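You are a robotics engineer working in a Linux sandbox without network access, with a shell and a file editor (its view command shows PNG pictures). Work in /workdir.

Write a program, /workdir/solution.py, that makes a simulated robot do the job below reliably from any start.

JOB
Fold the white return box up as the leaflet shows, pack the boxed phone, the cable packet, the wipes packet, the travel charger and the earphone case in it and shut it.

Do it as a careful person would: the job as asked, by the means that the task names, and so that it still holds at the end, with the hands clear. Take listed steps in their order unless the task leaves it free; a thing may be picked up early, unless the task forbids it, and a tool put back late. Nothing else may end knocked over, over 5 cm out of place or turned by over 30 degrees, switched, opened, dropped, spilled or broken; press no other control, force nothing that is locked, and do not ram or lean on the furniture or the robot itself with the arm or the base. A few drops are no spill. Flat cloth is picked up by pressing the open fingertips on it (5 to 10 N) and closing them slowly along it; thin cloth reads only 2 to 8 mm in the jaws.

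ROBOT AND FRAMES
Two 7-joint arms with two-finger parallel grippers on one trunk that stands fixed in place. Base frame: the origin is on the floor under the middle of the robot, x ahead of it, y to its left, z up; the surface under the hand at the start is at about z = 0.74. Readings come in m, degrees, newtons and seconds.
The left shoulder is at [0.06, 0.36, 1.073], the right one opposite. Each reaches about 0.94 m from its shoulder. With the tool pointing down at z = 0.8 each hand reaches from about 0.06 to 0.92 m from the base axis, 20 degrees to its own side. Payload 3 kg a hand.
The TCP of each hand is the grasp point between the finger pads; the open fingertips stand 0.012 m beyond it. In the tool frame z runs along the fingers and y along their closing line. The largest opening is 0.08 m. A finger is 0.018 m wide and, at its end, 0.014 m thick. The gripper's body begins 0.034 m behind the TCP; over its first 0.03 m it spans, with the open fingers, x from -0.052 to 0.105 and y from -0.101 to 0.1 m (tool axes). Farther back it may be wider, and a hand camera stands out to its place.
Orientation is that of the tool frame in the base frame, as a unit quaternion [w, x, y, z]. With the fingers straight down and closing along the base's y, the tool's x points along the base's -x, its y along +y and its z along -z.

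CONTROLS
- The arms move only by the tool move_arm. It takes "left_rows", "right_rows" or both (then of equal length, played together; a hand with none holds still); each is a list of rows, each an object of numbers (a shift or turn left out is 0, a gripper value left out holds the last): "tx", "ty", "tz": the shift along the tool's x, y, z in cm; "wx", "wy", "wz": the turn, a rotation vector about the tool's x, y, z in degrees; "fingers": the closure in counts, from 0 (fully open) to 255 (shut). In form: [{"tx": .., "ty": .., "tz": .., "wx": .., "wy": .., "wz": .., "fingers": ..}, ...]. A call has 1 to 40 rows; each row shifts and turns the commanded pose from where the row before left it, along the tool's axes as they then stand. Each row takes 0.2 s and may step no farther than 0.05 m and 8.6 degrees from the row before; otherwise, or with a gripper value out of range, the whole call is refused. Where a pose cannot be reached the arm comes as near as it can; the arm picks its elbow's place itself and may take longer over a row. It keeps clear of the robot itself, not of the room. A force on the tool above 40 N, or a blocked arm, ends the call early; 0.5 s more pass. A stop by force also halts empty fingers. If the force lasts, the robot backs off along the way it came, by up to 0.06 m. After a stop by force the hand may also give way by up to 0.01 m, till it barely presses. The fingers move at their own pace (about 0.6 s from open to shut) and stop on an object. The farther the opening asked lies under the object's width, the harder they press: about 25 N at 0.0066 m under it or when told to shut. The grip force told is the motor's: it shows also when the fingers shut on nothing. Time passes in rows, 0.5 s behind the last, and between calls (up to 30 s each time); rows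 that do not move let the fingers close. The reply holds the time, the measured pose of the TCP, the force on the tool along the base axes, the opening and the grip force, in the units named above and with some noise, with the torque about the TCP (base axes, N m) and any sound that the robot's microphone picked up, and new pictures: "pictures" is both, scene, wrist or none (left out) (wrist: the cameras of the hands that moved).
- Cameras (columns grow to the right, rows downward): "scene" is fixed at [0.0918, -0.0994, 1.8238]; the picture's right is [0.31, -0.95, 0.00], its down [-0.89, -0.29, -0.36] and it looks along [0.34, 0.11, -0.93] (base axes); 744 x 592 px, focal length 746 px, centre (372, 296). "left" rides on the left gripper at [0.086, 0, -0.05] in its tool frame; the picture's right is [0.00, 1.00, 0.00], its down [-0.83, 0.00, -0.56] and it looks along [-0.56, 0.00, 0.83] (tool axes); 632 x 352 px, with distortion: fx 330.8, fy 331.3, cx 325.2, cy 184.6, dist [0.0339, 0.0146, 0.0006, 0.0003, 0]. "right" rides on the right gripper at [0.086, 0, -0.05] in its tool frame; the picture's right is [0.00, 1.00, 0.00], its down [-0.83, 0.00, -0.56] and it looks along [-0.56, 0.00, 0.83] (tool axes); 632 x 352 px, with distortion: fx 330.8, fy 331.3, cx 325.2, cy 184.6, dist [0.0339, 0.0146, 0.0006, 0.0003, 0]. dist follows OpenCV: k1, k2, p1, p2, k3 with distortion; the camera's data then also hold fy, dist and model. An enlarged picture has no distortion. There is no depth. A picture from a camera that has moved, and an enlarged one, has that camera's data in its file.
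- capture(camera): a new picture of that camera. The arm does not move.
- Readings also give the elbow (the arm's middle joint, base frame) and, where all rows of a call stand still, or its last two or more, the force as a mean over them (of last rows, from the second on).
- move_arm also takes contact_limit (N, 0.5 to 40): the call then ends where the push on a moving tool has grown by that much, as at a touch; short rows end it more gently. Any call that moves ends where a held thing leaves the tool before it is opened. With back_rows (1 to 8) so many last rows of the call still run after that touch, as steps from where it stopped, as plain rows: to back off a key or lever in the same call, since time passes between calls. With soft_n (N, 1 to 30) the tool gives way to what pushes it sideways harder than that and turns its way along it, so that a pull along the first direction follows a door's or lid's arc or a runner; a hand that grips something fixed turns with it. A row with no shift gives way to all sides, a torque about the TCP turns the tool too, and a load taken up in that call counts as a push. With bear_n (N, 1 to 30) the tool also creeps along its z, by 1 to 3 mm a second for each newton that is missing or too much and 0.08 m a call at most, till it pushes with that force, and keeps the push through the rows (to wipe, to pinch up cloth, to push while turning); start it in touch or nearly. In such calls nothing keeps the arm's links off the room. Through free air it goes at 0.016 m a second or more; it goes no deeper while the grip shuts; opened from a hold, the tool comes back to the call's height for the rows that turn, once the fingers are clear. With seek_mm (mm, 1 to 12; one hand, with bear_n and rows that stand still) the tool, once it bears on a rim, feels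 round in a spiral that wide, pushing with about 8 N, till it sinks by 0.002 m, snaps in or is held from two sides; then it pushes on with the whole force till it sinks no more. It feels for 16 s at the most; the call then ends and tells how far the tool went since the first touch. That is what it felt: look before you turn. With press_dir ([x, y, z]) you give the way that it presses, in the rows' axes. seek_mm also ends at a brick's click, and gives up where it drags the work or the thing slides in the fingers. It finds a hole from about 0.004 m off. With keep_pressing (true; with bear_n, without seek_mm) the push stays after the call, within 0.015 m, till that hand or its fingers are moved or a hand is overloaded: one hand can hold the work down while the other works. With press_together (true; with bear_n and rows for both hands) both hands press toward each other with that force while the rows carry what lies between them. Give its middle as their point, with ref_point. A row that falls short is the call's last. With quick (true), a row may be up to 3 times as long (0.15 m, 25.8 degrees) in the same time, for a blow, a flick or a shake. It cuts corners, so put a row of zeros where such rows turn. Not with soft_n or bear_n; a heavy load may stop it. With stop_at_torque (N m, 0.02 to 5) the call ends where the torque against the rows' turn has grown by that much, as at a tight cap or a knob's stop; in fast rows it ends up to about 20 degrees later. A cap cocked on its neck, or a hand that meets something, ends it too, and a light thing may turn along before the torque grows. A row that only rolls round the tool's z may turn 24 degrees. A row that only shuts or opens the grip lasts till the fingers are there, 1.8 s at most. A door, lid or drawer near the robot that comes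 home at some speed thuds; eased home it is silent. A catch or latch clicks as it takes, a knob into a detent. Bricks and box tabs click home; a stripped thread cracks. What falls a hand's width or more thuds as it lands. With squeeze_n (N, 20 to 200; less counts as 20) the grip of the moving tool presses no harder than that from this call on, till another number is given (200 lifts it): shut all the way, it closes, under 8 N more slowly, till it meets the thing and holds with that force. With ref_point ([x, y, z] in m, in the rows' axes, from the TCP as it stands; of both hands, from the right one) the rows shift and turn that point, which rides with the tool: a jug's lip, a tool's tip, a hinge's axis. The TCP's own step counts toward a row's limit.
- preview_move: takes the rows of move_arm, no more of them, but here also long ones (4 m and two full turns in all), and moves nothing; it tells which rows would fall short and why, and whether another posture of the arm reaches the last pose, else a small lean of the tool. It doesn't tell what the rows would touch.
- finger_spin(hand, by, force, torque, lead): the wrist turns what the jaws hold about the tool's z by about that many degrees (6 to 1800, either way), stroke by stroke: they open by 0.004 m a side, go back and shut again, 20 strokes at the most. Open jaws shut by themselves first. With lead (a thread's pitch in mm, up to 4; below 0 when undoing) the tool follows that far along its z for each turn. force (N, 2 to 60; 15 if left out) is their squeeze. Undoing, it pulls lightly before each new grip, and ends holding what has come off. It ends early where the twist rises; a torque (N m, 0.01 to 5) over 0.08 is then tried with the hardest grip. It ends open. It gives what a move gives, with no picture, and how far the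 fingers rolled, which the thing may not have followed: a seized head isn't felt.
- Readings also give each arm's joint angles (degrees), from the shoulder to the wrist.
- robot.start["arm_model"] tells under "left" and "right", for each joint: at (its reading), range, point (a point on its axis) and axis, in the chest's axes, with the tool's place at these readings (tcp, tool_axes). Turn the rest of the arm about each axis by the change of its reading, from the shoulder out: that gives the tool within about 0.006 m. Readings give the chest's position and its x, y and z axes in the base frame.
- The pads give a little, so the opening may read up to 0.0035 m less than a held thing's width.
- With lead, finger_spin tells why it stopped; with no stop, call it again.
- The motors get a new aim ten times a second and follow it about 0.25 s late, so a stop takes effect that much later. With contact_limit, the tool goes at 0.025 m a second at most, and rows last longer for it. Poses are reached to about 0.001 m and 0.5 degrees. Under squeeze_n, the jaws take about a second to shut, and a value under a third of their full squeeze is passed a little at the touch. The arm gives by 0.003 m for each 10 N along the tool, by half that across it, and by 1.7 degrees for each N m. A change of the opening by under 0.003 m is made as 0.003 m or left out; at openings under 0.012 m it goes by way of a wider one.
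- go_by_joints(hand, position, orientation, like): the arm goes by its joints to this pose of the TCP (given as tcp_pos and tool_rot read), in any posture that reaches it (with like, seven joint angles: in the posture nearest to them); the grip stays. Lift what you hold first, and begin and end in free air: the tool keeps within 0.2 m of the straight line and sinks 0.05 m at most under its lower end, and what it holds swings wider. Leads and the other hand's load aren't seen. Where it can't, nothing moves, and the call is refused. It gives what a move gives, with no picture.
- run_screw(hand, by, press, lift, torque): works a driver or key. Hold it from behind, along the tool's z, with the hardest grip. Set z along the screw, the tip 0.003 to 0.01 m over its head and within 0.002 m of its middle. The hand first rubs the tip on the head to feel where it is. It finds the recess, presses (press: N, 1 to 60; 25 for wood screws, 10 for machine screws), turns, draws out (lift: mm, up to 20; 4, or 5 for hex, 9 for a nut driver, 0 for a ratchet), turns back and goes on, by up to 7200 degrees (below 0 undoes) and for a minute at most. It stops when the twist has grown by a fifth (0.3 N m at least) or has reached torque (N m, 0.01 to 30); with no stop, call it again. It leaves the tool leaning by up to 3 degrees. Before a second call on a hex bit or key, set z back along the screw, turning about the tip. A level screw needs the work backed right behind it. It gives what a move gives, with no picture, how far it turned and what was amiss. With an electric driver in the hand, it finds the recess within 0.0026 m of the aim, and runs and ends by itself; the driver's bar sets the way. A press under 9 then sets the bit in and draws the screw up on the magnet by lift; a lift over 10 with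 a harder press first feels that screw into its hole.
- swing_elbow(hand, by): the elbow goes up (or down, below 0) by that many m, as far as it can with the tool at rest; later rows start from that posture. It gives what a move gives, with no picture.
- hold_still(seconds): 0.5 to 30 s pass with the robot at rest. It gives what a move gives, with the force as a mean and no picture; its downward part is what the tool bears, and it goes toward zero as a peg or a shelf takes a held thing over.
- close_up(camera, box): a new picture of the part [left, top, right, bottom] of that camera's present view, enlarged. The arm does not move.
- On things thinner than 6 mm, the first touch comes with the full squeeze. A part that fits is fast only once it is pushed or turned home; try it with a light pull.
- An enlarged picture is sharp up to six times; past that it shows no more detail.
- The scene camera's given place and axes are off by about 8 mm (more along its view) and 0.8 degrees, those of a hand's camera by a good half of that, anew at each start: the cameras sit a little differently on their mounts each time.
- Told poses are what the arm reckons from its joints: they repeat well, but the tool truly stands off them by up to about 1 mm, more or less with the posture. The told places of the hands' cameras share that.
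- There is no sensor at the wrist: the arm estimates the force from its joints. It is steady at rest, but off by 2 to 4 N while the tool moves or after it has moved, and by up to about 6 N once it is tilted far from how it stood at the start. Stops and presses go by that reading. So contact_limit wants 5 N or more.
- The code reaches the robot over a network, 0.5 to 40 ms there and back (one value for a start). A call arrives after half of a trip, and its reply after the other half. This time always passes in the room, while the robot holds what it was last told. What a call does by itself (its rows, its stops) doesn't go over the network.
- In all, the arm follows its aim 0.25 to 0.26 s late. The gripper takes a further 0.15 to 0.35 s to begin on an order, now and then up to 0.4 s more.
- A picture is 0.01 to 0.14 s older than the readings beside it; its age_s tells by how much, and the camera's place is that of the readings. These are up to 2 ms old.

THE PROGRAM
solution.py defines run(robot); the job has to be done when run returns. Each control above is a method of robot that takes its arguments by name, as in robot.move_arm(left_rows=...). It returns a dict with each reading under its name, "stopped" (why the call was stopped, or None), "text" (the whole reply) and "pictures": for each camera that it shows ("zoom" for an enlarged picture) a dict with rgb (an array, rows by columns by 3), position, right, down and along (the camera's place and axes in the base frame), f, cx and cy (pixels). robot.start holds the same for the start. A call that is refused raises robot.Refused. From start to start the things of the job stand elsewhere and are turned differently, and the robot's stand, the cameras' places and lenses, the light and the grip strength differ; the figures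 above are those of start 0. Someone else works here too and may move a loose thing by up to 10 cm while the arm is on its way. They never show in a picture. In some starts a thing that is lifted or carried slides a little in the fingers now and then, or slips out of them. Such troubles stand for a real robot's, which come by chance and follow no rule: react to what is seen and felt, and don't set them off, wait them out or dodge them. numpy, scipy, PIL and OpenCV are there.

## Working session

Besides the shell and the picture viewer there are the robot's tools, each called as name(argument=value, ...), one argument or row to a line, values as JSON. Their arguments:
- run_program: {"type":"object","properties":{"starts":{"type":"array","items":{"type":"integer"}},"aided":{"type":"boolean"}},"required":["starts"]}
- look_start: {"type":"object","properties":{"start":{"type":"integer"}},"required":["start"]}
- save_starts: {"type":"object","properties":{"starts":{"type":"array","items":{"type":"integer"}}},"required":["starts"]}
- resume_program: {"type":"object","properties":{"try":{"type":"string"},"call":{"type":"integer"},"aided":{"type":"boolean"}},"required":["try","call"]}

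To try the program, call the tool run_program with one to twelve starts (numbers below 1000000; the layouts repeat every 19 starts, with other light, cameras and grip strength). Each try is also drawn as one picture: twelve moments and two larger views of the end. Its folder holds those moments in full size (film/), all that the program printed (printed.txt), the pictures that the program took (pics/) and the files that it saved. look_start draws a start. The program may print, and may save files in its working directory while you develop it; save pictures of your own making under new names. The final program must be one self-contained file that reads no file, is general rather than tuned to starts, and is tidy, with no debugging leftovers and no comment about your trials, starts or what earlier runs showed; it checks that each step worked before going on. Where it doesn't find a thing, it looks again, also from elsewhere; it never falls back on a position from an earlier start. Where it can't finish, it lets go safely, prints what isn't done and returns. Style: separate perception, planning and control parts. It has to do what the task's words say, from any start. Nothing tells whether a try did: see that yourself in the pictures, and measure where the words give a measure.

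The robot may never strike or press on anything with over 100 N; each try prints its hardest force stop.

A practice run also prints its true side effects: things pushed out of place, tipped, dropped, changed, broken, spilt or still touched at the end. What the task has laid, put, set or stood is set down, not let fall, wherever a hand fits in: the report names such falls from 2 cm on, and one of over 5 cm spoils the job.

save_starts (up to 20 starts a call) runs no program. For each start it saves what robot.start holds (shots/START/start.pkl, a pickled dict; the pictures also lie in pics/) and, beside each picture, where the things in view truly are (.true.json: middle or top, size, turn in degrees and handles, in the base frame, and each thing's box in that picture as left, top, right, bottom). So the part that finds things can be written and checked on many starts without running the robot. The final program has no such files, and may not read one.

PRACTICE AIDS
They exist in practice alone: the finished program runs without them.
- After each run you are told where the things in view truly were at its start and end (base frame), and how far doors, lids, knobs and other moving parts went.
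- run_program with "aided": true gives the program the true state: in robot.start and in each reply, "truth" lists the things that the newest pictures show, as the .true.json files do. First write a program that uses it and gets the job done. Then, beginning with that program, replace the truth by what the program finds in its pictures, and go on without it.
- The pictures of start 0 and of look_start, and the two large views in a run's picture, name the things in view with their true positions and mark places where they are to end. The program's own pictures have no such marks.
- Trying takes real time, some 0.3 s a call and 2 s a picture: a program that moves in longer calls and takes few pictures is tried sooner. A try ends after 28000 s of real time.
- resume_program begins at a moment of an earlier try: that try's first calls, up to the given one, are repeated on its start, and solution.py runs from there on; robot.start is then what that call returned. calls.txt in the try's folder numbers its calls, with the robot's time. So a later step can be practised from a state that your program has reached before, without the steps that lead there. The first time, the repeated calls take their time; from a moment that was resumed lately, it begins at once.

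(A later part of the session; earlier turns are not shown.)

run_program(
  starts=[19,42,31,33,21,24,36,34,22,25,26,28],
  aided=true,
)

```text
start 19: the program ran to its end; ended at 376 s after 266 calls; force stops 0; side effects: none; picture: runs/070_start19/film.png
truly, at the start (base frame, m): white return box middle [0.462, 0.033, 0.741], turned 163.0 degrees; boxed phone middle [0.413, 0.399, 0.748], turned 134.0 degrees; white return box inside top [0.461, 0.031, 0.743], turned 163.0 degrees; cable packet middle [0.342, 0.261, 0.75], turned 105.0 degrees; wipes packet middle [0.598, -0.187, 0.749], turned 23.0 degrees; travel charger middle [0.551, -0.36, 0.751], turned -103.0 degrees; white return box left lid wing middle [0.513, -0.206, 0.741], turned to 0.0 degrees (shut 90.0, open 0.0); white return box lid middle [0.402, -0.17, 0.741], turned to -0.0 degrees (shut 90.0, open 0.0); white return box lid flap middle [0.373, -0.264, 0.741], turned to 0.0 degrees (shut 90.0, open 0.0); white return box left back ear middle [0.554, -0.107, 0.741], turned to 0.0 degrees (shut 90.0, open 0.0); white return box back wall middle [0.431, -0.071, 0.741], turned to -0.0 degrees (shut 90.0, open 0.0); leaflet middle [0.757, 0.051, 0.873], turned -90.0 degrees; white return box wall top middle [0.501, 0.165, 0.741], turned to -0.0 degrees (shut 90.0, open 0.0); white return box inner wall middle [0.51, 0.193, 0.741], turned to -0.0 degrees (shut 90.0, open 0.0); white return box left front ear middle [0.615, 0.099, 0.741], turned to -0.0 degrees (shut 90.0, open 0.0); white return box front wall middle [0.493, 0.137, 0.741], turned to -0.0 degrees (shut 90.0, open 0.0)
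truly, at the end (base frame, m): white return box middle [0.421, 0.035, 0.742], turned 180.0 degrees; boxed phone middle [0.413, 0.399, 0.748], turned 134.0 degrees; white return box inside top [0.421, 0.034, 0.743], turned 180.0 degrees; cable packet middle [0.541, 0.327, 0.75], turned 108.0 degrees; wipes packet middle [0.662, -0.29, 0.749], turned 22.0 degrees; travel charger middle [0.551, -0.36, 0.751], turned -103.0 degrees; earphone case middle [0.347, -0.419, 0.751], turned 111.0 degrees; white return box lid flap middle [0.419, -0.274, 0.742], turned to 0.0 degrees (shut 90.0, open 0.0); white return box inner wall middle [0.422, 0.203, 0.742], turned to -0.0 degrees (shut 90.0, open 0.0); white return box left front ear middle [0.53, 0.142, 0.768], turned to -10.3 degrees (shut 90.0, open 0.0); white return box lid middle [0.42, -0.176, 0.741], turned to 0.1 degrees (shut 90.0, open 0.0); white return box wall top middle [0.422, 0.173, 0.742], turned to -0.0 degrees (shut 90.0, open 0.0); white return box left lid wing middle [0.537, -0.18, 0.742], turned to 0.2 degrees (shut 90.0, open 0.0); white return box right front ear middle [0.309, 0.142, 0.768], turned to -21.1 degrees (shut 90.0, open 0.0); white return box front wall middle [0.422, 0.144, 0.742], turned to 0.0 degrees (shut 90.0, open 0.0)
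truly, parts that move: white return box left lid wing turns from 90 (shut) to 0 (open) degrees: 0 at the start, 0 to 0.2 on the way, 0.2 at the end; white return box lid turns from 90 (shut) to 0 (open) degrees: -0 at the start, -0.1 to 0.3 on the way, 0.1 at the end; white return box lid flap turns from 90 (shut) to 0 (open) degrees: 0 at the start, 0 to 0 on the way, 0 at the end; white return box left back ear turns from 90 (shut) to 0 (open) degrees: 0 at the start, -27.8 to 0.1 on the way, -10.4 at the end; white return box back wall turns from 90 (shut) to 0 (open) degrees: -0 at the start, -0.1 to 0.1 on the way, -0.1 at the end; white return box wall top turns from 90 (shut) to 0 (open) degrees: -0 at the start, -0 to -0 on the way, -0 at the end; white return box inner wall turns from 90 (shut) to 0 (open) degrees: -0 at the start, -0 to -0 on the way, -0 at the end; white return box left front ear turns from 90 (shut) to 0 (open) degrees: -0 at the start, -27.8 to -0 on the way, -10.3 at the end
Trouble folding the ear: go_by_joints was refused: it found no way there; nothing moved.
Trouble folding the ear: go_by_joints was refused: it found no way there; nothing moved.
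Trouble folding the ear: go_by_joints was refused: it found no way there; nothing moved.
Trouble folding the ear: go_by_joints was refused: it found no way there; nothing moved.
Trouble folding the ear: go_by_joints was refused: it found no way there; nothing moved.
Stopped: no success in folding the ear. Not done: fold the front ears in; raise the front wall; roll the front wall over and lock it; fold the back ears in; raise the back wall and the lid; fold the lid's wings and flap; pack the wipes packet; pack the earphone case; pack the travel charger; pack the cable packet; pack the boxed phone; shut the box.

start 42: the program ran to its end; ended at 938 s after 606 calls; force stops 0; side effects: none; picture: runs/070_start42/film.png
truly, at the start (base frame, m): white return box middle [0.526, -0.009, 0.741], turned -171.0 degrees; boxed phone middle [0.472, 0.268, 0.748], turned -12.0 degrees; white return box inside top [0.527, -0.011, 0.743], turned -171.0 degrees; cable packet middle [0.668, 0.226, 0.75], turned 157.0 degrees; wipes packet middle [0.788, -0.262, 0.749], turned 125.0 degrees; travel charger middle [0.615, -0.471, 0.751], turned 108.0 degrees; earphone case middle [0.416, -0.361, 0.751], turned 107.0 degrees; white return box wall top middle [0.506, 0.127, 0.741], turned to -0.0 degrees (shut 90.0, open 0.0); white return box front wall middle [0.51, 0.098, 0.741], turned to -0.0 degrees (shut 90.0, open 0.0); white return box right lid wing middle [0.442, -0.239, 0.741], turned to 0.0 degrees (shut 90.0, open 0.0); white return box inner wall middle [0.501, 0.156, 0.741], turned to -0.0 degrees (shut 90.0, open 0.0); white return box left front ear middle [0.637, 0.116, 0.741], turned to -0.0 degrees (shut 90.0, open 0.0); white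 return box lid flap middle [0.572, -0.316, 0.741], turned to 0.0 degrees (shut 90.0, open 0.0); white return box lid middle [0.558, -0.218, 0.741], turned to 0.0 degrees (shut 90.0, open 0.0); white return box left side middle [0.653, 0.01, 0.741], turned to 0.0 degrees (shut 90.0, open 0.0); white return box right back ear middle [0.416, -0.135, 0.741], turned to 0.0 degrees (shut 90.0, open 0.0)
truly, at the end (base frame, m): white return box wall top middle [0.509, 0.116, 0.795], turned to 86.1 degrees (shut 90.0, open 0.0); white return box front wall middle [0.509, 0.119, 0.768], turned to 89.5 degrees (shut 90.0, open 0.0); white return box inner wall middle [0.509, 0.112, 0.769], turned to 93.1 degrees (shut 90.0, open 0.0); white return box lid flap middle [0.509, 0.107, 0.766], turned to 85.1 degrees (shut 90.0, open 0.0)
truly, parts that move: white return box wall top turns from 90 (shut) to 0 (open) degrees: -0 at the start, -0.9 to 87.1 on the way, 86.1 at the end; white return box front wall turns from 90 (shut) to 0 (open) degrees: -0 at the start, -0 to 90.7 on the way, 89.5 at the end; white return box right lid wing turns from 90 (shut) to 0 (open) degrees: 0 at the start, 0 to 149.8 on the way, 88.1 at the end; white return box inner wall turns from 90 (shut) to 0 (open) degrees: -0 at the start, -0 to 120.7 on the way, 93.1 at the end; white return box left front ear turns from 90 (shut) to 0 (open) degrees: -0 at the start, -27.8 to 154.3 on the way, 89.6 at the end; white return box lid flap turns from 90 (shut) to 0 (open) degrees: 0 at the start, 0 to 105.4 on the way, 85.1 at the end; white return box lid turns from 90 (shut) to 0 (open) degrees: 0 at the start, -0.1 to 94.7 on the way, 94.7 at the end; white return box left side turns from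 90 (shut) to 0 (open) degrees: 0 at the start, 0 to 148.2 on the way, 90.3 at the end
The box is folded, packed and shut.

start 31: the program ran to its end; ended at 950 s after 621 calls; force stops 0; side effects: none; picture: runs/070_start31/film.png
truly, at the start (base frame, m): white return box middle [0.515, -0.162, 0.741], turned 159.0 degrees; boxed phone middle [0.388, 0.224, 0.748], turned -41.0 degrees; white return box inside top [0.514, -0.163, 0.743], turned 159.0 degrees; cable packet middle [0.629, 0.165, 0.75], turned -21.0 degrees; wipes packet middle [0.397, -0.552, 0.749], turned -153.0 degrees; travel charger middle [0.718, -0.523, 0.751], turned -114.0 degrees; earphone case middle [0.663, -0.368, 0.751], turned -171.0 degrees; white return box inner wall middle [0.574, -0.005, 0.741], turned to -0.0 degrees (shut 90.0, open 0.0); white return box wall top middle [0.564, -0.033, 0.741], turned to -0.0 degrees (shut 90.0, open 0.0); white return box lid flap middle [0.404, -0.451, 0.741], turned to 0.0 degrees (shut 90.0, open 0.0); white return box front wall middle [0.553, -0.061, 0.741], turned to -0.0 degrees (shut 90.0, open 0.0); white return box right lid wing middle [0.328, -0.321, 0.741], turned to 0.0 degrees (shut 90.0, open 0.0); white return box lid middle [0.439, -0.359, 0.741], turned to 0.0 degrees (shut 90.0, open 0.0); white return box left front ear middle [0.672, -0.107, 0.741], turned to -0.0 degrees (shut 90.0, open 0.0); white return box right front ear middle [0.433, -0.016, 0.741], turned to -0.0 degrees (shut 90.0, open 0.0); white return box back wall middle [0.476, -0.263, 0.741], turned to -0.0 degrees (shut 90.0, open 0.0)
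truly, at the end (base frame, m): white return box wall top middle [0.52, 0.119, 0.795], turned to 83.6 degrees (shut 90.0, open 0.0); small yellow plug middle [0.512, 0.47, 0.744], turned -90.0 degrees; white return box front wall middle [0.52, 0.123, 0.768], turned to 89.5 degrees (shut 90.0, open 0.0); white return box inner wall middle [0.52, 0.115, 0.769], turned to 95.6 degrees (shut 90.0, open 0.0)
truly, parts that move: white return box inner wall turns from 90 (shut) to 0 (open) degrees: -0 at the start, -0 to 121.3 on the way, 95.6 at the end; white return box wall top turns from 90 (shut) to 0 (open) degrees: -0 at the start, -0.7 to 84 on the way, 83.6 at the end; white return box lid flap turns from 90 (shut) to 0 (open) degrees: 0 at the start, 0 to 103.6 on the way, 88.2 at the end; white return box front wall turns from 90 (shut) to 0 (open) degrees: -0 at the start, -0 to 90.6 on the way, 89.5 at the end; white return box right lid wing turns from 90 (shut) to 0 (open) degrees: 0 at the start, 0 to 149.7 on the way, 88 at the end; white return box lid turns from 90 (shut) to 0 (open) degrees: 0 at the start, -0.3 to 92 on the way, 92 at the end; white return box left front ear turns from 90 (shut) to 0 (open) degrees: -0 at the start, -27.8 to 157.1 on the way, 89.6 at the end; white return box right front ear turns from 90 (shut) to 0 (open) degrees: -0 at the start, -47.9 to 156.4 on the way, 89.6 at the end
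The box is folded, packed and shut.

start 33: the program ran to its end; ended at 917 s after 576 calls; force stops 0; side effects: none; picture: runs/070_start33/film.png
truly, at the start (base frame, m): white return box middle [0.55, -0.051, 0.741], turned 170.0 degrees; boxed phone middle [0.409, 0.349, 0.748], turned 2.0 degrees; white return box inside top [0.549, -0.053, 0.743], turned 170.0 degrees; cable packet middle [0.583, 0.285, 0.75], turned -122.0 degrees; travel charger middle [0.553, -0.462, 0.751], turned -19.0 degrees; earphone case middle [0.377, -0.539, 0.751], turned 52.0 degrees; white return box lid flap middle [0.496, -0.356, 0.741], turned to 0.0 degrees (shut 90.0, open 0.0); white return box lid middle [0.513, -0.259, 0.741], turned to 0.0 degrees (shut 90.0, open 0.0); white return box inner wall middle [0.579, 0.114, 0.741], turned to -0.0 degrees (shut 90.0, open 0.0); white return box wall top middle [0.574, 0.085, 0.741], turned to -0.0 degrees (shut 90.0, open 0.0); white return box right lid wing middle [0.397, -0.242, 0.741], turned to 0.0 degrees (shut 90.0, open 0.0); white return box front wall middle [0.569, 0.055, 0.741], turned to -0.0 degrees (shut 90.0, open 0.0); white return box left front ear middle [0.695, 0.032, 0.741], turned to -0.0 degrees (shut 90.0, open 0.0); white return box left lid wing middle [0.628, -0.283, 0.741], turned to 0.0 degrees (shut 90.0, open 0.0); leaflet middle [0.822, -0.057, 0.873], turned -94.0 degrees; white return box back wall middle [0.531, -0.158, 0.741], turned to -0.0 degrees (shut 90.0, open 0.0)
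truly, at the end (base frame, m): white return box wall top middle [0.49, 0.118, 0.795], turned to 87.7 degrees (shut 90.0, open 0.0); white return box front wall middle [0.49, 0.122, 0.768], turned to 89.5 degrees (shut 90.0, open 0.0); white return box inner wall middle [0.49, 0.114, 0.769], turned to 91.5 degrees (shut 90.0, open 0.0); white return box lid flap middle [0.49, 0.111, 0.767], turned to 88.1 degrees (shut 90.0, open 0.0)
truly, parts that move: white return box lid flap turns from 90 (shut) to 0 (open) degrees: 0 at the start, 0 to 105.4 on the way, 88.1 at the end; white return box lid turns from 90 (shut) to 0 (open) degrees: 0 at the start, -0.1 to 92.1 on the way, 92.1 at the end; white return box inner wall turns from 90 (shut) to 0 (open) degrees: -0 at the start, -0 to 120.6 on the way, 91.5 at the end; white return box wall top turns from 90 (shut) to 0 (open) degrees: -0 at the start, -0 to 88.4 on the way, 87.7 at the end; white return box right lid wing turns from 90 (shut) to 0 (open) degrees: 0 at the start, 0 to 149.1 on the way, 88 at the end; white return box front wall turns from 90 (shut) to 0 (open) degrees: -0 at the start, -0 to 90.7 on the way, 89.5 at the end; white return box left front ear turns from 90 (shut) to 0 (open) degrees: -0 at the start, -27.9 to 154.8 on the way, 89.6 at the end; white return box left lid wing turns from 90 (shut) to 0 (open) degrees: 0 at the start, 0 to 150 on the way, 88 at the end
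Trouble making room: the fingers did not close on the cable packet.
The box is folded, packed and shut.

start 21: the program ran to its end; ended at 894 s after 576 calls; force stops 0; side effects: none; picture: runs/070_start21/film.png
truly, at the start (base frame, m): white return box middle [0.573, -0.007, 0.741], turned 4.0 degrees; boxed phone middle [0.816, 0.343, 0.748], turned -33.0 degrees; white return box inside top [0.572, -0.005, 0.743], turned 4.0 degrees; cable packet middle [0.504, 0.4, 0.75], turned 13.0 degrees; wipes packet middle [0.612, -0.268, 0.749], turned -14.0 degrees; travel charger middle [0.509, -0.461, 0.751], turned 161.0 degrees; earphone case middle [0.779, -0.36, 0.751], turned -122.0 degrees; white return box right lid wing middle [0.674, 0.216, 0.741], turned to 0.0 degrees (shut 90.0, open 0.0); white return box lid middle [0.557, 0.204, 0.741], turned to 0.0 degrees (shut 90.0, open 0.0); white return box lid flap middle [0.55, 0.302, 0.741], turned to 0.0 degrees (shut 90.0, open 0.0); white return box back wall middle [0.565, 0.101, 0.741], turned to -0.0 degrees (shut 90.0, open 0.0); white return box right back ear middle [0.693, 0.11, 0.741], turned to 0.0 degrees (shut 90.0, open 0.0); white return box left lid wing middle [0.44, 0.199, 0.741], turned to 0.0 degrees (shut 90.0, open 0.0); white return box left back ear middle [0.437, 0.092, 0.741], turned to 0.0 degrees (shut 90.0, open 0.0); white return box inner wall middle [0.585, -0.174, 0.741], turned to -0.0 degrees (shut 90.0, open 0.0); white return box left front ear middle [0.453, -0.123, 0.741], turned to -0.0 degrees (shut 90.0, open 0.0)
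truly, at the end (base frame, m): white return box middle [0.577, -0.038, 0.741], turned 0.0 degrees; boxed phone middle [0.554, 0.006, 0.751], turned -180.0 degrees; white return box inside top [0.577, -0.036, 0.743], turned 0.0 degrees; cable packet middle [0.627, -0.063, 0.753], turned 0.0 degrees; wipes packet middle [0.558, -0.073, 0.752], turned -90.0 degrees; travel charger middle [0.646, -0.016, 0.754], turned -87.0 degrees; earphone case middle [0.509, -0.053, 0.754], turned -90.0 degrees; white return box wall top middle [0.577, -0.116, 0.795], turned to 86.7 degrees (shut 90.0, open 0.0)
truly, parts that move: white return box right lid wing turns from 90 (shut) to 0 (open) degrees: 0 at the start, 0 to 149 on the way, 88 at the end; white return box lid turns from 90 (shut) to 0 (open) degrees: 0 at the start, -0.1 to 93.8 on the way, 93.8 at the end; white return box lid flap turns from 90 (shut) to 0 (open) degrees: 0 at the start, 0 to 105.1 on the way, 86.1 at the end; white return box back wall turns from 90 (shut) to 0 (open) degrees: -0 at the start, -1.2 to 90.5 on the way, 88.3 at the end; white return box right back ear turns from 90 (shut) to 0 (open) degrees: 0 at the start, -28 to 153.6 on the way, 89.5 at the end; white return box left lid wing turns from 90 (shut) to 0 (open) degrees: 0 at the start, 0 to 150.1 on the way, 88.1 at the end; white return box left back ear turns from 90 (shut) to 0 (open) degrees: 0 at the start, -43.8 to 155.3 on the way, 90.1 at the end; white return box inner wall turns from 90 (shut) to 0 (open) degrees: -0 at the start, -0 to 123.3 on the way, 92.5 at the end
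The box is folded, packed and shut.

start 24: the program ran to its end; ended at 947 s after 605 calls; force stops 2, the hardest at 40 N; side effects: none; picture: runs/070_start24/film.png
truly, at the start (base frame, m): white return box middle [0.607, -0.047, 0.741], turned 20.0 degrees; boxed phone middle [0.537, 0.422, 0.748], turned 122.0 degrees; white return box inside top [0.606, -0.046, 0.743], turned 20.0 degrees; cable packet middle [0.886, 0.354, 0.75], turned -106.0 degrees; wipes packet middle [0.795, -0.247, 0.749], turned 48.0 degrees; travel charger middle [0.667, -0.439, 0.751], turned -106.0 degrees; earphone case middle [0.67, -0.363, 0.751], turned -140.0 degrees; white return box inner wall middle [0.664, -0.205, 0.741], turned to -0.0 degrees (shut 90.0, open 0.0); white return box wall top middle [0.654, -0.177, 0.741], turned to -0.0 degrees (shut 90.0, open 0.0); white return box left front ear middle [0.523, -0.192, 0.741], turned to -0.0 degrees (shut 90.0, open 0.0); white return box front wall middle [0.644, -0.149, 0.741], turned to -0.0 degrees (shut 90.0, open 0.0); white return box lid flap middle [0.501, 0.244, 0.741], turned to 0.0 degrees (shut 90.0, open 0.0); white return box lid middle [0.534, 0.151, 0.741], turned to -0.0 degrees (shut 90.0, open 0.0); white return box right lid wing middle [0.644, 0.195, 0.741], turned to 0.0 degrees (shut 90.0, open 0.0); white return box left lid wing middle [0.423, 0.114, 0.741], turned to 0.0 degrees (shut 90.0, open 0.0); white return box left side middle [0.486, -0.091, 0.741], turned to 0.0 degrees (shut 90.0, open 0.0)
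truly, at the end (base frame, m): white return box middle [0.619, -0.037, 0.741], turned 2.0 degrees; boxed phone middle [0.596, 0.006, 0.751], turned 2.0 degrees; white return box inside top [0.619, -0.035, 0.743], turned 2.0 degrees; cable packet middle [0.668, -0.062, 0.753], turned -178.0 degrees; wipes packet middle [0.6, -0.074, 0.752], turned 92.0 degrees; travel charger middle [0.691, -0.014, 0.754], turned -89.0 degrees; earphone case middle [0.551, -0.055, 0.754], turned -89.0 degrees; white return box wall top middle [0.621, -0.115, 0.795], turned to 85.9 degrees (shut 90.0, open 0.0)
truly, parts that move: white return box inner wall turns from 90 (shut) to 0 (open) degrees: -0 at the start, -0 to 121.2 on the way, 93.3 at the end; white return box wall top turns from 90 (shut) to 0 (open) degrees: -0 at the start, -0 to 86.5 on the way, 85.9 at the end; white return box left front ear turns from 90 (shut) to 0 (open) degrees: -0 at the start, -43.3 to 154.4 on the way, 89.6 at the end; white return box front wall turns from 90 (shut) to 0 (open) degrees: -0 at the start, -0 to 90.8 on the way, 89.5 at the end; white return box lid flap turns from 90 (shut) to 0 (open) degrees: 0 at the start, 0 to 102.7 on the way, 85.6 at the end; white return box lid turns from 90 (shut) to 0 (open) degrees: -0 at the start, -0.1 to 94.2 on the way, 94.2 at the end; white return box right lid wing turns from 90 (shut) to 0 (open) degrees: 0 at the start, 0 to 148.1 on the way, 88.1 at the end; white return box left lid wing turns from 90 (shut) to 0 (open) degrees: 0 at the start, 0 to 151.7 on the way, 89 at the end
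Trouble folding the side: the right hand stopped: stopped in row 14 (left hand): the force on the tool passed its limit at 40 N (the readings are from after the stop); the commanded pose is now the measured one.
Trouble folding the side: the right hand stopped: stopped in row 8 (left hand): the force on the tool passed its limit at 40 N (the readings are from after the stop); the commanded pose is now the measured one.
Trouble packing the travel charger: the right hand stopped: stopped in row 9 (right hand): the held thing left the tool; the commanded pose is now the measured one.
The box is folded, packed and shut.

start 36: the program ran to its end; ended at 930 s after 597 calls; force stops 4, the hardest at 46 N; side effects: none; picture: runs/070_start36/film.png
truly, at the start (base frame, m): white return box middle [0.542, 0.0, 0.741], turned -176.0 degrees; boxed phone middle [0.682, 0.251, 0.748], turned 8.0 degrees; white return box inside top [0.542, -0.002, 0.743], turned -176.0 degrees; cable packet middle [0.617, 0.43, 0.75], turned 65.0 degrees; wipes packet middle [0.829, -0.428, 0.749], turned 16.0 degrees; travel charger middle [0.55, -0.402, 0.751], turned 107.0 degrees; earphone case middle [0.468, -0.418, 0.751], turned -103.0 degrees; white return box inner wall middle [0.53, 0.167, 0.741], turned to -0.0 degrees (shut 90.0, open 0.0); white return box wall top middle [0.532, 0.138, 0.741], turned to -0.0 degrees (shut 90.0, open 0.0); white return box front wall middle [0.534, 0.108, 0.741], turned to -0.0 degrees (shut 90.0, open 0.0); white return box left front ear middle [0.662, 0.116, 0.741], turned to -0.0 degrees (shut 90.0, open 0.0); white return box lid flap middle [0.562, -0.309, 0.741], turned to 0.0 degrees (shut 90.0, open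 0.0); white return box right front ear middle [0.407, 0.099, 0.741], turned to -0.0 degrees (shut 90.0, open 0.0); white return box left side middle [0.669, 0.009, 0.741], turned to 0.0 degrees (shut 90.0, open 0.0); white return box lid middle [0.556, -0.211, 0.741], turned to 0.0 degrees (shut 90.0, open 0.0); white return box left lid wing middle [0.673, -0.206, 0.741], turned to 0.0 degrees (shut 90.0, open 0.0)
truly, at the end (base frame, m): white return box wall top middle [0.556, 0.116, 0.795], turned to 86.7 degrees (shut 90.0, open 0.0); white return box front wall middle [0.556, 0.12, 0.768], turned to 89.5 degrees (shut 90.0, open 0.0)
truly, parts that move: white return box inner wall turns from 90 (shut) to 0 (open) degrees: -0 at the start, -0 to 124.5 on the way, 92.5 at the end; white return box wall top turns from 90 (shut) to 0 (open) degrees: -0 at the start, -0 to 87.2 on the way, 86.7 at the end; white return box front wall turns from 90 (shut) to 0 (open) degrees: -0 at the start, -0 to 90.7 on the way, 89.5 at the end; white return box left front ear turns from 90 (shut) to 0 (open) degrees: -0 at the start, -29 to 156.3 on the way, 89.6 at the end; white return box lid flap turns from 90 (shut) to 0 (open) degrees: 0 at the start, 0 to 103.2 on the way, 86.4 at the end; white return box right front ear turns from 90 (shut) to 0 (open) degrees: -0 at the start, -41.2 to 154.6 on the way, 89.6 at the end; white return box left side turns from 90 (shut) to 0 (open) degrees: 0 at the start, 0 to 148.7 on the way, 89.6 at the end; white return box lid turns from 90 (shut) to 0 (open) degrees: 0 at the start, -0.1 to 93.6 on the way, 93.6 at the end
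The box is folded, packed and shut.

start 34: the program ran to its end; ended at 936 s after 605 calls; force stops 1, the hardest at 41 N; side effects: none; picture: runs/070_start34/film.png
truly, at the start (base frame, m): white return box middle [0.502, -0.052, 0.741], turned 148.0 degrees; boxed phone middle [0.416, 0.318, 0.748], turned 82.0 degrees; white return box inside top [0.502, -0.053, 0.743], turned 148.0 degrees; cable packet middle [0.71, 0.284, 0.75], turned 135.0 degrees; wipes packet middle [0.57, -0.401, 0.749], turned -27.0 degrees; travel charger middle [0.729, -0.284, 0.751], turned 16.0 degrees; earphone case middle [0.411, -0.441, 0.751], turned -91.0 degrees; white return box wall top middle [0.575, 0.066, 0.741], turned to -0.0 degrees (shut 90.0, open 0.0); white return box inner wall middle [0.591, 0.091, 0.741], turned to -0.0 degrees (shut 90.0, open 0.0); white return box front wall middle [0.56, 0.04, 0.741], turned to -0.0 degrees (shut 90.0, open 0.0); white return box right front ear middle [0.45, 0.107, 0.741], turned to -0.0 degrees (shut 90.0, open 0.0); white return box right side middle [0.394, 0.016, 0.741], turned to 0.0 degrees (shut 90.0, open 0.0); white return box left front ear middle [0.668, -0.028, 0.741], turned to -0.0 degrees (shut 90.0, open 0.0); white return box left lid wing middle [0.489, -0.296, 0.741], turned to 0.0 degrees (shut 90.0, open 0.0); white return box left back ear middle [0.554, -0.21, 0.741], turned to 0.0 degrees (shut 90.0, open 0.0); white return box left side middle [0.611, -0.119, 0.741], turned to 0.0 degrees (shut 90.0, open 0.0)
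truly, at the end (base frame, m): white return box wall top middle [0.504, 0.113, 0.795], turned to 86.1 degrees (shut 90.0, open 0.0); white return box front wall middle [0.504, 0.116, 0.768], turned to 89.5 degrees (shut 90.0, open 0.0); white return box inner wall middle [0.504, 0.109, 0.769], turned to 93.1 degrees (shut 90.0, open 0.0); white return box lid flap middle [0.505, 0.105, 0.766], turned to 85.1 degrees (shut 90.0, open 0.0)
truly, parts that move: white return box wall top turns from 90 (shut) to 0 (open) degrees: -0 at the start, -1.6 to 86.6 on the way, 86.1 at the end; white return box inner wall turns from 90 (shut) to 0 (open) degrees: -0 at the start, -0 to 123.6 on the way, 93.1 at the end; white return box front wall turns from 90 (shut) to 0 (open) degrees: -0 at the start, -0 to 90.7 on the way, 89.5 at the end; white return box right front ear turns from 90 (shut) to 0 (open) degrees: -0 at the start, -18.8 to 155.9 on the way, 89.6 at the end; white return box right side turns from 90 (shut) to 0 (open) degrees: 0 at the start, 0 to 153 on the way, 89.7 at the end; white return box left front ear turns from 90 (shut) to 0 (open) degrees: -0 at the start, -27.9 to 153.2 on the way, 89.6 at the end; white return box left lid wing turns from 90 (shut) to 0 (open) degrees: 0 at the start, 0 to 148.4 on the way, 88.1 at the end; white return box left back ear turns from 90 (shut) to 0 (open) degrees: 0 at the start, -28.2 to 153.4 on the way, 89.5 at the end
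The box is folded, packed and shut.

start 22: the program ran to its end; ended at 974 s after 635 calls; force stops 2, the hardest at 40 N; side effects: none; picture: runs/070_start22/film.png
truly, at the start (base frame, m): white return box middle [0.659, 0.028, 0.741], turned -175.0 degrees; boxed phone middle [0.47, 0.34, 0.748], turned 66.0 degrees; white return box inside top [0.659, 0.027, 0.743], turned -175.0 degrees; cable packet middle [0.443, 0.12, 0.75], turned 137.0 degrees; wipes packet middle [0.667, -0.501, 0.749], turned 50.0 degrees; travel charger middle [0.496, -0.298, 0.751], turned -125.0 degrees; earphone case middle [0.484, -0.466, 0.751], turned -98.0 degrees; white return box wall top middle [0.647, 0.166, 0.741], turned to -0.0 degrees (shut 90.0, open 0.0); white return box inner wall middle [0.645, 0.195, 0.741], turned to -0.0 degrees (shut 90.0, open 0.0); white return box front wall middle [0.65, 0.136, 0.741], turned to -0.0 degrees (shut 90.0, open 0.0); white return box right front ear middle [0.522, 0.125, 0.741], turned to -0.0 degrees (shut 90.0, open 0.0); white return box lid flap middle [0.684, -0.28, 0.741], turned to 0.0 degrees (shut 90.0, open 0.0); white return box right side middle [0.531, 0.018, 0.741], turned to 0.0 degrees (shut 90.0, open 0.0); white return box right lid wing middle [0.559, -0.195, 0.741], turned to 0.0 degrees (shut 90.0, open 0.0); white return box left front ear middle [0.777, 0.146, 0.741], turned to -0.0 degrees (shut 90.0, open 0.0); white return box lid middle [0.676, -0.182, 0.741], turned to 0.0 degrees (shut 90.0, open 0.0)
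truly, at the end (base frame, m): white return box wall top middle [0.583, 0.113, 0.795], turned to 86.1 degrees (shut 90.0, open 0.0)
truly, parts that move: white return box wall top turns from 90 (shut) to 0 (open) degrees: -0 at the start, -0 to 86.6 on the way, 86.1 at the end; white return box inner wall turns from 90 (shut) to 0 (open) degrees: -0 at the start, -0 to 121.3 on the way, 93.1 at the end; white return box front wall turns from 90 (shut) to 0 (open) degrees: -0 at the start, -0 to 90.5 on the way, 89.5 at the end; white return box right front ear turns from 90 (shut) to 0 (open) degrees: -0 at the start, -16.9 to 153.3 on the way, 89.6 at the end; white return box lid flap turns from 90 (shut) to 0 (open) degrees: 0 at the start, 0 to 103.5 on the way, 85.8 at the end; white return box right side turns from 90 (shut) to 0 (open) degrees: 0 at the start, 0 to 151.8 on the way, 89.6 at the end; white return box right lid wing turns from 90 (shut) to 0 (open) degrees: 0 at the start, 0 to 148.8 on the way, 88 at the end; white return box left front ear turns from 90 (shut) to 0 (open) degrees: -0 at the start, -27.7 to 153.1 on the way, 89.6 at the end
Trouble folding the side: the left hand stopped: stopped in row 2 (right hand): the force on the tool passed its limit at 40 N (the readings are from after the stop); the commanded pose is now the measured one.
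Trouble folding the side: the left hand stopped: stopped in row 6 (right hand): the force on the tool passed its limit at 40 N (the readings are from after the stop); the commanded pose is now the measured one.
The box is folded, packed and shut.

start 25: the program ran to its end; ended at 884 s after 564 calls; force stops 0; side effects: none; picture: runs/070_start25/film.png
truly, at the start (base frame, m): white return box middle [0.575, -0.014, 0.741], turned -168.0 degrees; boxed phone middle [0.653, 0.319, 0.748], turned -126.0 degrees; white return box inside top [0.575, -0.016, 0.743], turned -168.0 degrees; cable packet middle [0.48, 0.412, 0.75], turned -96.0 degrees; wipes packet middle [0.649, -0.449, 0.749], turned 53.0 degrees; travel charger middle [0.478, -0.405, 0.751], turned -48.0 degrees; earphone case middle [0.782, -0.454, 0.751], turned 167.0 degrees; white return box lid flap middle [0.641, -0.317, 0.741], turned to 0.0 degrees (shut 90.0, open 0.0); white return box right lid wing middle [0.506, -0.249, 0.741], turned to 0.0 degrees (shut 90.0, open 0.0); white return box left front ear middle [0.677, 0.118, 0.741], turned to -0.0 degrees (shut 90.0, open 0.0); white return box inner wall middle [0.539, 0.15, 0.741], turned to -0.0 degrees (shut 90.0, open 0.0); white return box wall top middle [0.546, 0.121, 0.741], turned to -0.0 degrees (shut 90.0, open 0.0); white return box front wall middle [0.552, 0.092, 0.741], turned to -0.0 degrees (shut 90.0, open 0.0); white return box lid middle [0.62, -0.22, 0.741], turned to 0.0 degrees (shut 90.0, open 0.0); white return box left side middle [0.7, 0.013, 0.741], turned to 0.0 degrees (shut 90.0, open 0.0); white return box right back ear middle [0.473, -0.146, 0.741], turned to 0.0 degrees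 (shut 90.0, open 0.0)
truly, at the end (base frame, m): white return box wall top middle [0.578, 0.119, 0.795], turned to 85.4 degrees (shut 90.0, open 0.0)
truly, parts that move: white return box lid flap turns from 90 (shut) to 0 (open) degrees: 0 at the start, 0 to 105.8 on the way, 85.2 at the end; white return box right lid wing turns from 90 (shut) to 0 (open) degrees: 0 at the start, 0 to 151.5 on the way, 89 at the end; white return box left front ear turns from 90 (shut) to 0 (open) degrees: -0 at the start, -26.8 to 154.3 on the way, 89.6 at the end; white return box inner wall turns from 90 (shut) to 0 (open) degrees: -0 at the start, -0 to 121 on the way, 93.8 at the end; white return box wall top turns from 90 (shut) to 0 (open) degrees: -0 at the start, -0.2 to 86.1 on the way, 85.4 at the end; white return box front wall turns from 90 (shut) to 0 (open) degrees: -0 at the start, -0.1 to 90.6 on the way, 89.5 at the end; white return box lid turns from 90 (shut) to 0 (open) degrees: 0 at the start, -0.1 to 94.6 on the way, 94.6 at the end; white return box left side turns from 90 (shut) to 0 (open) degrees: 0 at the start, 0 to 147.6 on the way, 89.7 at the end
The box is folded, packed and shut.

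start 26: the program ran to its end; ended at 927 s after 596 calls; force stops 0; side effects: none; picture: runs/070_start26/film.png
truly, at the start (base frame, m): white return box middle [0.617, -0.097, 0.741], turned 163.0 degrees; boxed phone middle [0.515, 0.273, 0.748], turned -48.0 degrees; white return box inside top [0.617, -0.099, 0.743], turned 163.0 degrees; cable packet middle [0.71, 0.261, 0.75], turned 173.0 degrees; wipes packet middle [0.556, -0.524, 0.749], turned 81.0 degrees; travel charger middle [0.454, -0.46, 0.751], turned 85.0 degrees; earphone case middle [0.453, -0.599, 0.751], turned -152.0 degrees; white return box lid flap middle [0.527, -0.393, 0.741], turned to 0.0 degrees (shut 90.0, open 0.0); white return box lid middle [0.555, -0.299, 0.741], turned to 0.0 degrees (shut 90.0, open 0.0); white return box right lid wing middle [0.442, -0.268, 0.741], turned to 0.0 degrees (shut 90.0, open 0.0); white return box left lid wing middle [0.667, -0.337, 0.741], turned to 0.0 degrees (shut 90.0, open 0.0); white return box right front ear middle [0.526, 0.043, 0.741], turned to -0.0 degrees (shut 90.0, open 0.0); white return box back wall middle [0.585, -0.201, 0.741], turned to -0.0 degrees (shut 90.0, open 0.0); white return box right side middle [0.494, -0.06, 0.741], turned to 0.0 degrees (shut 90.0, open 0.0); white return box right back ear middle [0.463, -0.163, 0.741], turned to 0.0 degrees (shut 90.0, open 0.0); white return box left back ear middle [0.708, -0.237, 0.741], turned to 0.0 degrees (shut 90.0, open 0.0)
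truly, at the end (base frame, m): white return box wall top middle [0.579, 0.112, 0.795], turned to 87.1 degrees (shut 90.0, open 0.0)
truly, parts that move: white return box lid flap turns from 90 (shut) to 0 (open) degrees: 0 at the start, 0 to 102.2 on the way, 85.9 at the end; white return box lid turns from 90 (shut) to 0 (open) degrees: 0 at the start, -0.1 to 93.9 on the way, 93.9 at the end; white return box right lid wing turns from 90 (shut) to 0 (open) degrees: 0 at the start, 0 to 149.9 on the way, 88.1 at the end; white return box left lid wing turns from 90 (shut) to 0 (open) degrees: 0 at the start, 0 to 149.7 on the way, 88.1 at the end; white return box right front ear turns from 90 (shut) to 0 (open) degrees: -0 at the start, -43.3 to 154.1 on the way, 89.6 at the end; white return box back wall turns from 90 (shut) to 0 (open) degrees: -0 at the start, -1.1 to 90.5 on the way, 88.2 at the end; white return box right side turns from 90 (shut) to 0 (open) degrees: 0 at the start, 0 to 152.4 on the way, 89.6 at the end; white return box right back ear turns from 90 (shut) to 0 (open) degrees: 0 at the start, -43.7 to 153.1 on the way, 89.5 at the end
Trouble making room: the fingers did not close on the cable packet.
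The box is folded, packed and shut.

start 28: the program ran to its end; ended at 1004 s after 607 calls; force stops 0; side effects: none; picture: runs/070_start28/film.png
truly, at the start (base frame, m): white return box middle [0.499, -0.012, 0.741], turned -157.0 degrees; boxed phone middle [0.463, 0.325, 0.748], turned 149.0 degrees; white return box inside top [0.5, -0.013, 0.743], turned -157.0 degrees; cable packet middle [0.72, 0.129, 0.75], turned 174.0 degrees; wipes packet middle [0.488, -0.516, 0.749], turned 110.0 degrees; travel charger middle [0.364, -0.34, 0.751], turned 20.0 degrees; earphone case middle [0.656, -0.532, 0.751], turned 131.0 degrees; white return box left front ear middle [0.576, 0.137, 0.741], turned to -0.0 degrees (shut 90.0, open 0.0); white return box front wall middle [0.457, 0.088, 0.741], turned to -0.0 degrees (shut 90.0, open 0.0); white return box wall top middle [0.446, 0.116, 0.741], turned to -0.0 degrees (shut 90.0, open 0.0); white return box inner wall middle [0.434, 0.143, 0.741], turned to -0.0 degrees (shut 90.0, open 0.0); white return box left side middle [0.617, 0.038, 0.741], turned to 0.0 degrees (shut 90.0, open 0.0); white return box left back ear middle [0.659, -0.061, 0.741], turned to 0.0 degrees (shut 90.0, open 0.0); white return box right lid wing middle [0.474, -0.255, 0.741], turned to 0.0 degrees (shut 90.0, open 0.0); white return box right front ear middle [0.34, 0.038, 0.741], turned to -0.0 degrees (shut 90.0, open 0.0); white return box back wall middle [0.541, -0.111, 0.741], turned to -0.0 degrees (shut 90.0, open 0.0)
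truly, at the end (base frame, m): white return box wall top middle [0.516, 0.114, 0.795], turned to 86.9 degrees (shut 90.0, open 0.0); white return box front wall middle [0.516, 0.118, 0.768], turned to 89.5 degrees (shut 90.0, open 0.0); white return box inner wall middle [0.516, 0.11, 0.769], turned to 92.4 degrees (shut 90.0, open 0.0); white return box lid flap middle [0.516, 0.106, 0.767], turned to 85.8 degrees (shut 90.0, open 0.0)
truly, parts that move: white return box left front ear turns from 90 (shut) to 0 (open) degrees: -0 at the start, -28 to 154.6 on the way, 89.6 at the end; white return box front wall turns from 90 (shut) to 0 (open) degrees: -0 at the start, -0.1 to 90.5 on the way, 89.5 at the end; white return box wall top turns from 90 (shut) to 0 (open) degrees: -0 at the start, -1.1 to 88 on the way, 86.9 at the end; white return box inner wall turns from 90 (shut) to 0 (open) degrees: -0 at the start, -0 to 125.3 on the way, 92.4 at the end; white return box left side turns from 90 (shut) to 0 (open) degrees: 0 at the start, 0 to 148.4 on the way, 89.6 at the end; white return box left back ear turns from 90 (shut) to 0 (open) degrees: 0 at the start, -28.4 to 153.9 on the way, 89.5 at the end; white return box right lid wing turns from 90 (shut) to 0 (open) degrees: 0 at the start, 0 to 150.5 on the way, 88.4 at the end; white return box right front ear turns from 90 (shut) to 0 (open) degrees: -0 at the start, -42.4 to 153 on the way, 89.6 at the end
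The box is folded, packed and shut.
```

```bash
cd /workdir; grep -h "REFUSED\|room\|calibrated" runs/070_start19/log.txt | cut -c1-220 | head -5; grep -n "fold_ears" runs/070_start19/moves.txt | grep -v capture | head -12 | cut -c1-220; for s in 24 36 34 22; do echo $s; grep " ! " runs/070_start$s/log.txt | grep -v "heard" | cut -c1-130; done; python3 dev/lifts.py 070 side | cut -c1-120; python3 dev/lifts.py 070 lid_ | awk '{printf "%s ", $NF}'
```

```text
7 t5 room [0.290 -0.582 0.526] [0.662 0.046 0.000] box [0.464 0.033 163.310]
38 t46 calibrated [0.286 -0.586 0.526] err[0.2 0.5] 0.4 work [0.420 0.035 180.000]
172 t273 REFUSED go_by_joints fold_ears>approach>travel>swing it found no way there; nothing moved
193 t295 REFUSED go_by_joints fold_ears>approach>travel>swing it found no way there; nothing moved
214 t318 REFUSED go_by_joints fold_ears>approach>travel>swing it found no way there; nothing moved
169:169 t269.2 move_arm fold_ears>approach>travel>swing l [0.5 -130.3 160.0] F[-1 -1 0] w19.9 q[-4 -6 34 154 6 31 -66] | H[2 1 21] T[0.0 -0.1 0.0]  
170:170 t270.9 go_by_joints fold_ears>approach>travel>swing l [36.4 -140.3 168.1] F[-2 0 -2] w19.9 q[29 -11 2 160 -18 34 -43] | H[2 1 21] T[-0.0 -0.1 0.1]  
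171:171 t272.6 go_by_joints fold_ears>approach>travel>swing l [82.4 -138.8 154.4] F[-1 1 0] w19.9 q[62 -17 -28 165 -41 36 -19] | H[2 1 21] T[0.0 -0.2 0.0]  
172:173 t273.8 move_arm fold_ears>let_go l [82.7 -138.9 154.6] F[-1 1 -0] w31.9 q[62 -17 -28 165 -41 36 -19]  
173:174 t274.5 move_arm fold_ears>let_go r [0.1 158.6 16.4] F[2 1 21] w80.0 q[-1 28 31 151 15 -2 -80]  
174:175 t275.8 move_arm fold_ears>let_go>rise r [0.1 158.7 109.1] F[-0 1 0] w80.0 q[-16 9 49 154 28 13 -84]  
175:176 t277.1 go_by_joints fold_ears>hold>inspect>watch>visit>travel>swing r [0.2 200.6 159.6] F[-2 0 -0] w80.0 q[-4 -6 34 154 6 30 -66]  
176:177 t278.7 move_arm fold_ears>hold>inspect>watch>visit>travel>swing l [82.3 -138.7 154.4] F[-0 -0 -1] w80.0 q[62 -17 -28 165 -41 36 -19]  
177:178 t280.6 go_by_joints fold_ears>hold>inspect>watch>visit>travel>swing l [36.8 -139.5 166.8] F[1 -2 -0] w80.0 q[29 -11 3 160 -18 34 -43]  
178:179 t282.2 go_by_joints fold_ears>hold>inspect>watch>visit>travel>swing l [-0.0 -129.6 159.4] F[1 0 -0] w80.0 q[-3 -6 33 154 6 31 -66]  
181:182 t284.4 go_by_joints fold_ears>hold>approach>travel>swing r [-0.1 159.0 109.1] F[-1 1 2] w80.0 q[-7 8 41 154 32 14 -87]  
183:184 t285.7 move_arm fold_ears>hold>press r [0.2 158.9 59.9] F[-0 -1 2] w80.0 q[-3 19 35 153 26 5 -85]  
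24
77 t94 ! fold_sides>lift stopped in row 14 (left hand): the force on the tool passed its limit at 40 N (the readings are from afte
100 t122 ! fold_sides>lift stopped in row 8 (left hand): the force on the tool passed its limit at 40 N (the readings are from aft
480 t748 ! pack>move_thing>put stopped in row 9 (right hand): the held thing left the tool; the commanded pose is now the measured
36
223 t334 ! lock_front_wall stopped in row 6 (left hand): the held thing left the tool; the commanded pose is now the measured one 
232 t345 ! lock_front_wall stopped in row 1 (left hand): the force on the tool passed its limit at 40 N (the readings are from aft
234 t349 ! lock_front_wall stopped in row 10 (left hand): the force on the tool passed its limit at 44 N (the readings are from af
236 t353 ! lock_front_wall stopped in row 11 (left hand): the force on the tool passed its limit at 45 N (the readings are from af
238 t358 ! lock_front_wall stopped in row 11 (left hand): the force on the tool passed its limit at 46 N (the readings are from af
34
244 t366 ! lock_front_wall stopped in row 5 (left hand): the held thing left the tool; the commanded pose is now the measured one 
22
115 t141 ! fold_sides>lift stopped in row 2 (right hand): the force on the tool passed its limit at 40 N (the readings are from af
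137 t166 ! fold_sides>lift stopped in row 6 (right hand): the force on the tool passed its limit at 40 N (the readings are from af
19 126 side+ 122.6:1,4 114.6:5,6 114.2:12,7 H[1 4 31] *side+ 19/20
19 136 side- 121.9:0,3 114.9:7,0 114.6:13,-1 H[1 4 32] *side- 17/18
21 95 side- 122.0:1,6 114.7:6,8 114.5:11,9 H[-4 0 22] *side- 16/16
21 104 side+ 121.8:1,4 114.8:8,2 114.6:11,2 H[-0 -1 21] *side+ 10/11
21 114 side+ 121.6:3,5 113.8:4,4 113.3:6,4 112.7:15,3 H[-3 1 23] *side+ 23/24
22 115 side+ 122.5:0,7 115.1:3,8 114.5:7,7 114.3:13,9 STOP2H H[5 3 23] *side+ 0/0
22 137 side+ 121.9:1,8 114.7:1,7 114.5:11,10 STOP6H H[5 3 25] *side+ 1/1
22 159 side+ 121.6:3,8 114.8:3,10 114.6:8,12 H[5 4 24] *side+ 17/18
22 168 side- 121.8:1,6 114.6:5,5 114.0:13,3 H[1 2 24] *side- 10/10
22 178 side- 122.4:3,6 114.0:6,4 113.6:13,3 112.9:17,4 H[3 2 24] *side- 23/24
24 77 side- 122.2:0,4 114.4:4,3 113.3:10,5 113.0:17,5 STOP14H H[-2 1 22] *side- 0/0
24 100 side- 121.8:0,6 113.9:5,6 113.4:11,9 113.2:18,9 STOP8H H[-1 2 24] *side- 1/1
24 123 side- 121.9:1,4 114.9:7,6 113.6:9,6 113.3:18,8 H[1 1 21] *side- 18/18
24 132 side+ 122.2:1,5 115.5:10,0 114.9:13,-0 H[2 2 22] *side+ 6/6
24 141 side+ 121.8:2,4 115.2:6,2 114.6:14,1 H[0 2 22] *side+ 23/23
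25 93 side+ 121.8:2,5 116.3:9,6 116.1:17,9 H[3 5 31] *side+ 9/8
25 102 side+ 121.9:1,4 116.3:6,6 116.0:14,9 H[-2 3 30] *side+ 22/22
25 112 side- 122.3:2,2 114.3:5,4 112.4:8,2 112.1:14,0 H[-1 4 31] *side- 12/10
25 122 side- 122.5:1,3 113.7:3,3 112.0:6,3 111.6:13,2 H[1 3 31] *side- 24/24
26 125 side+ 121.4:2,2 114.1:4,6 113.9:10,7 H[3 1 24] *side+ 10/8
26 134 side+ 122.1:0,4 115.2:5,4 114.5:11,7 H[-1 1 23] *side+ 24/22
26 143 side- 122.2:0,2 114.5:5,0 113.4:14,-1 H[0 0 24] *side- 11/10
26 153 side- 122.1:1,1 114.5:3,1 113.6:11,-2 112.9:15,-1 H[1 -0 24] *side- 23/24
28 104 side+ 122.6:0,7 114.9:6,7 114.6:13,8 H[1 2 24] *side+ 17/18
28 113 side- 122.0:1,5 114.7:6,3 114.2:14,1 H[0 1 24] *side- 8/9
28 122 side- 121.7:1,4 114.2:5,3 113.7:11,1 H[2 -1 24] *side- 22/24
31 139 side+ 122.3:1,8 115.8:8,7 115.5:15,9 H[1 4 24] *side+ 16/17
31 148 side- 121.7:2,4 114.5:3,3 113.8:11,1 H[0 1 24] *side- 9/9
31 158 side- 122.1:2,3 114.3:2,2 113.0:7,2 112.4:13,3 H[2 2 24] *side- 23/24
33 104 side+ 121.9:2,8 116.2:4,8 116.0:12,9 H[-0 -0 22] *side+ 8/9
33 114 side+ 122.1:2,7 116.0:4,7 114.8:10,9 H[-3 -0 22] *side+ 22/23
33 124 side- 122.2:1,6 114.0:5,1 113.1:9,1 112.1:15,-1 H[-1 -0 23] *side- 7/8
33 133 side- 122.9:0,5 113.8:5,3 113.3:13,1 H[2 1 24] *side- 22/24
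34 107 side+ 122.2:0,3 114.3:3,6 113.3:8,8 113.0:17,9 H[0 2 24] *side+ 20/20
34 117 side- 121.7:1,4 115.7:5,2 115.0:12,-0 H[-1 1 24] *side- 6/6
34 126 side- 121.9:1,5 115.5:5,2 115.0:12,1 H[1 1 24] *side- 22/23
36 97 side+ 122.5:2,2 114.6:2,5 113.5:6,7 113.0:16,9 H[2 3 24] *side+ 20/20
36 106 side- 121.9:1,2 115.6:8,1 115.1:14,-1 H[1 3 26] *side- 18/19
42 134 side+ 122.3:0,4 115.7:5,6 115.4:14,8 H[-2 3 25] *side+ 19/20
42 145 side- 121.9:2,5 114.0:4,4 113.4:8,3 111.9:13,1 H[-2 2 24] *side- 9/9
42 155 side- 122.3:1,4 113.8:3,4 112.7:8,2 112.3:14,2 H[0 2 25] *side- 23/24
17/17 9/10 22/24 18/18 10/10 21/24 16/17 11/11 23/25 17/18 9/9 22/24 16/17 10/10 22/24 10/10 23/24 9/10 22/24 17/17 18/19 19/17 6/10 19/24 0/0 9/9 22/23 16/17 17/17 10/11 22/24 15/17 18/16 
```

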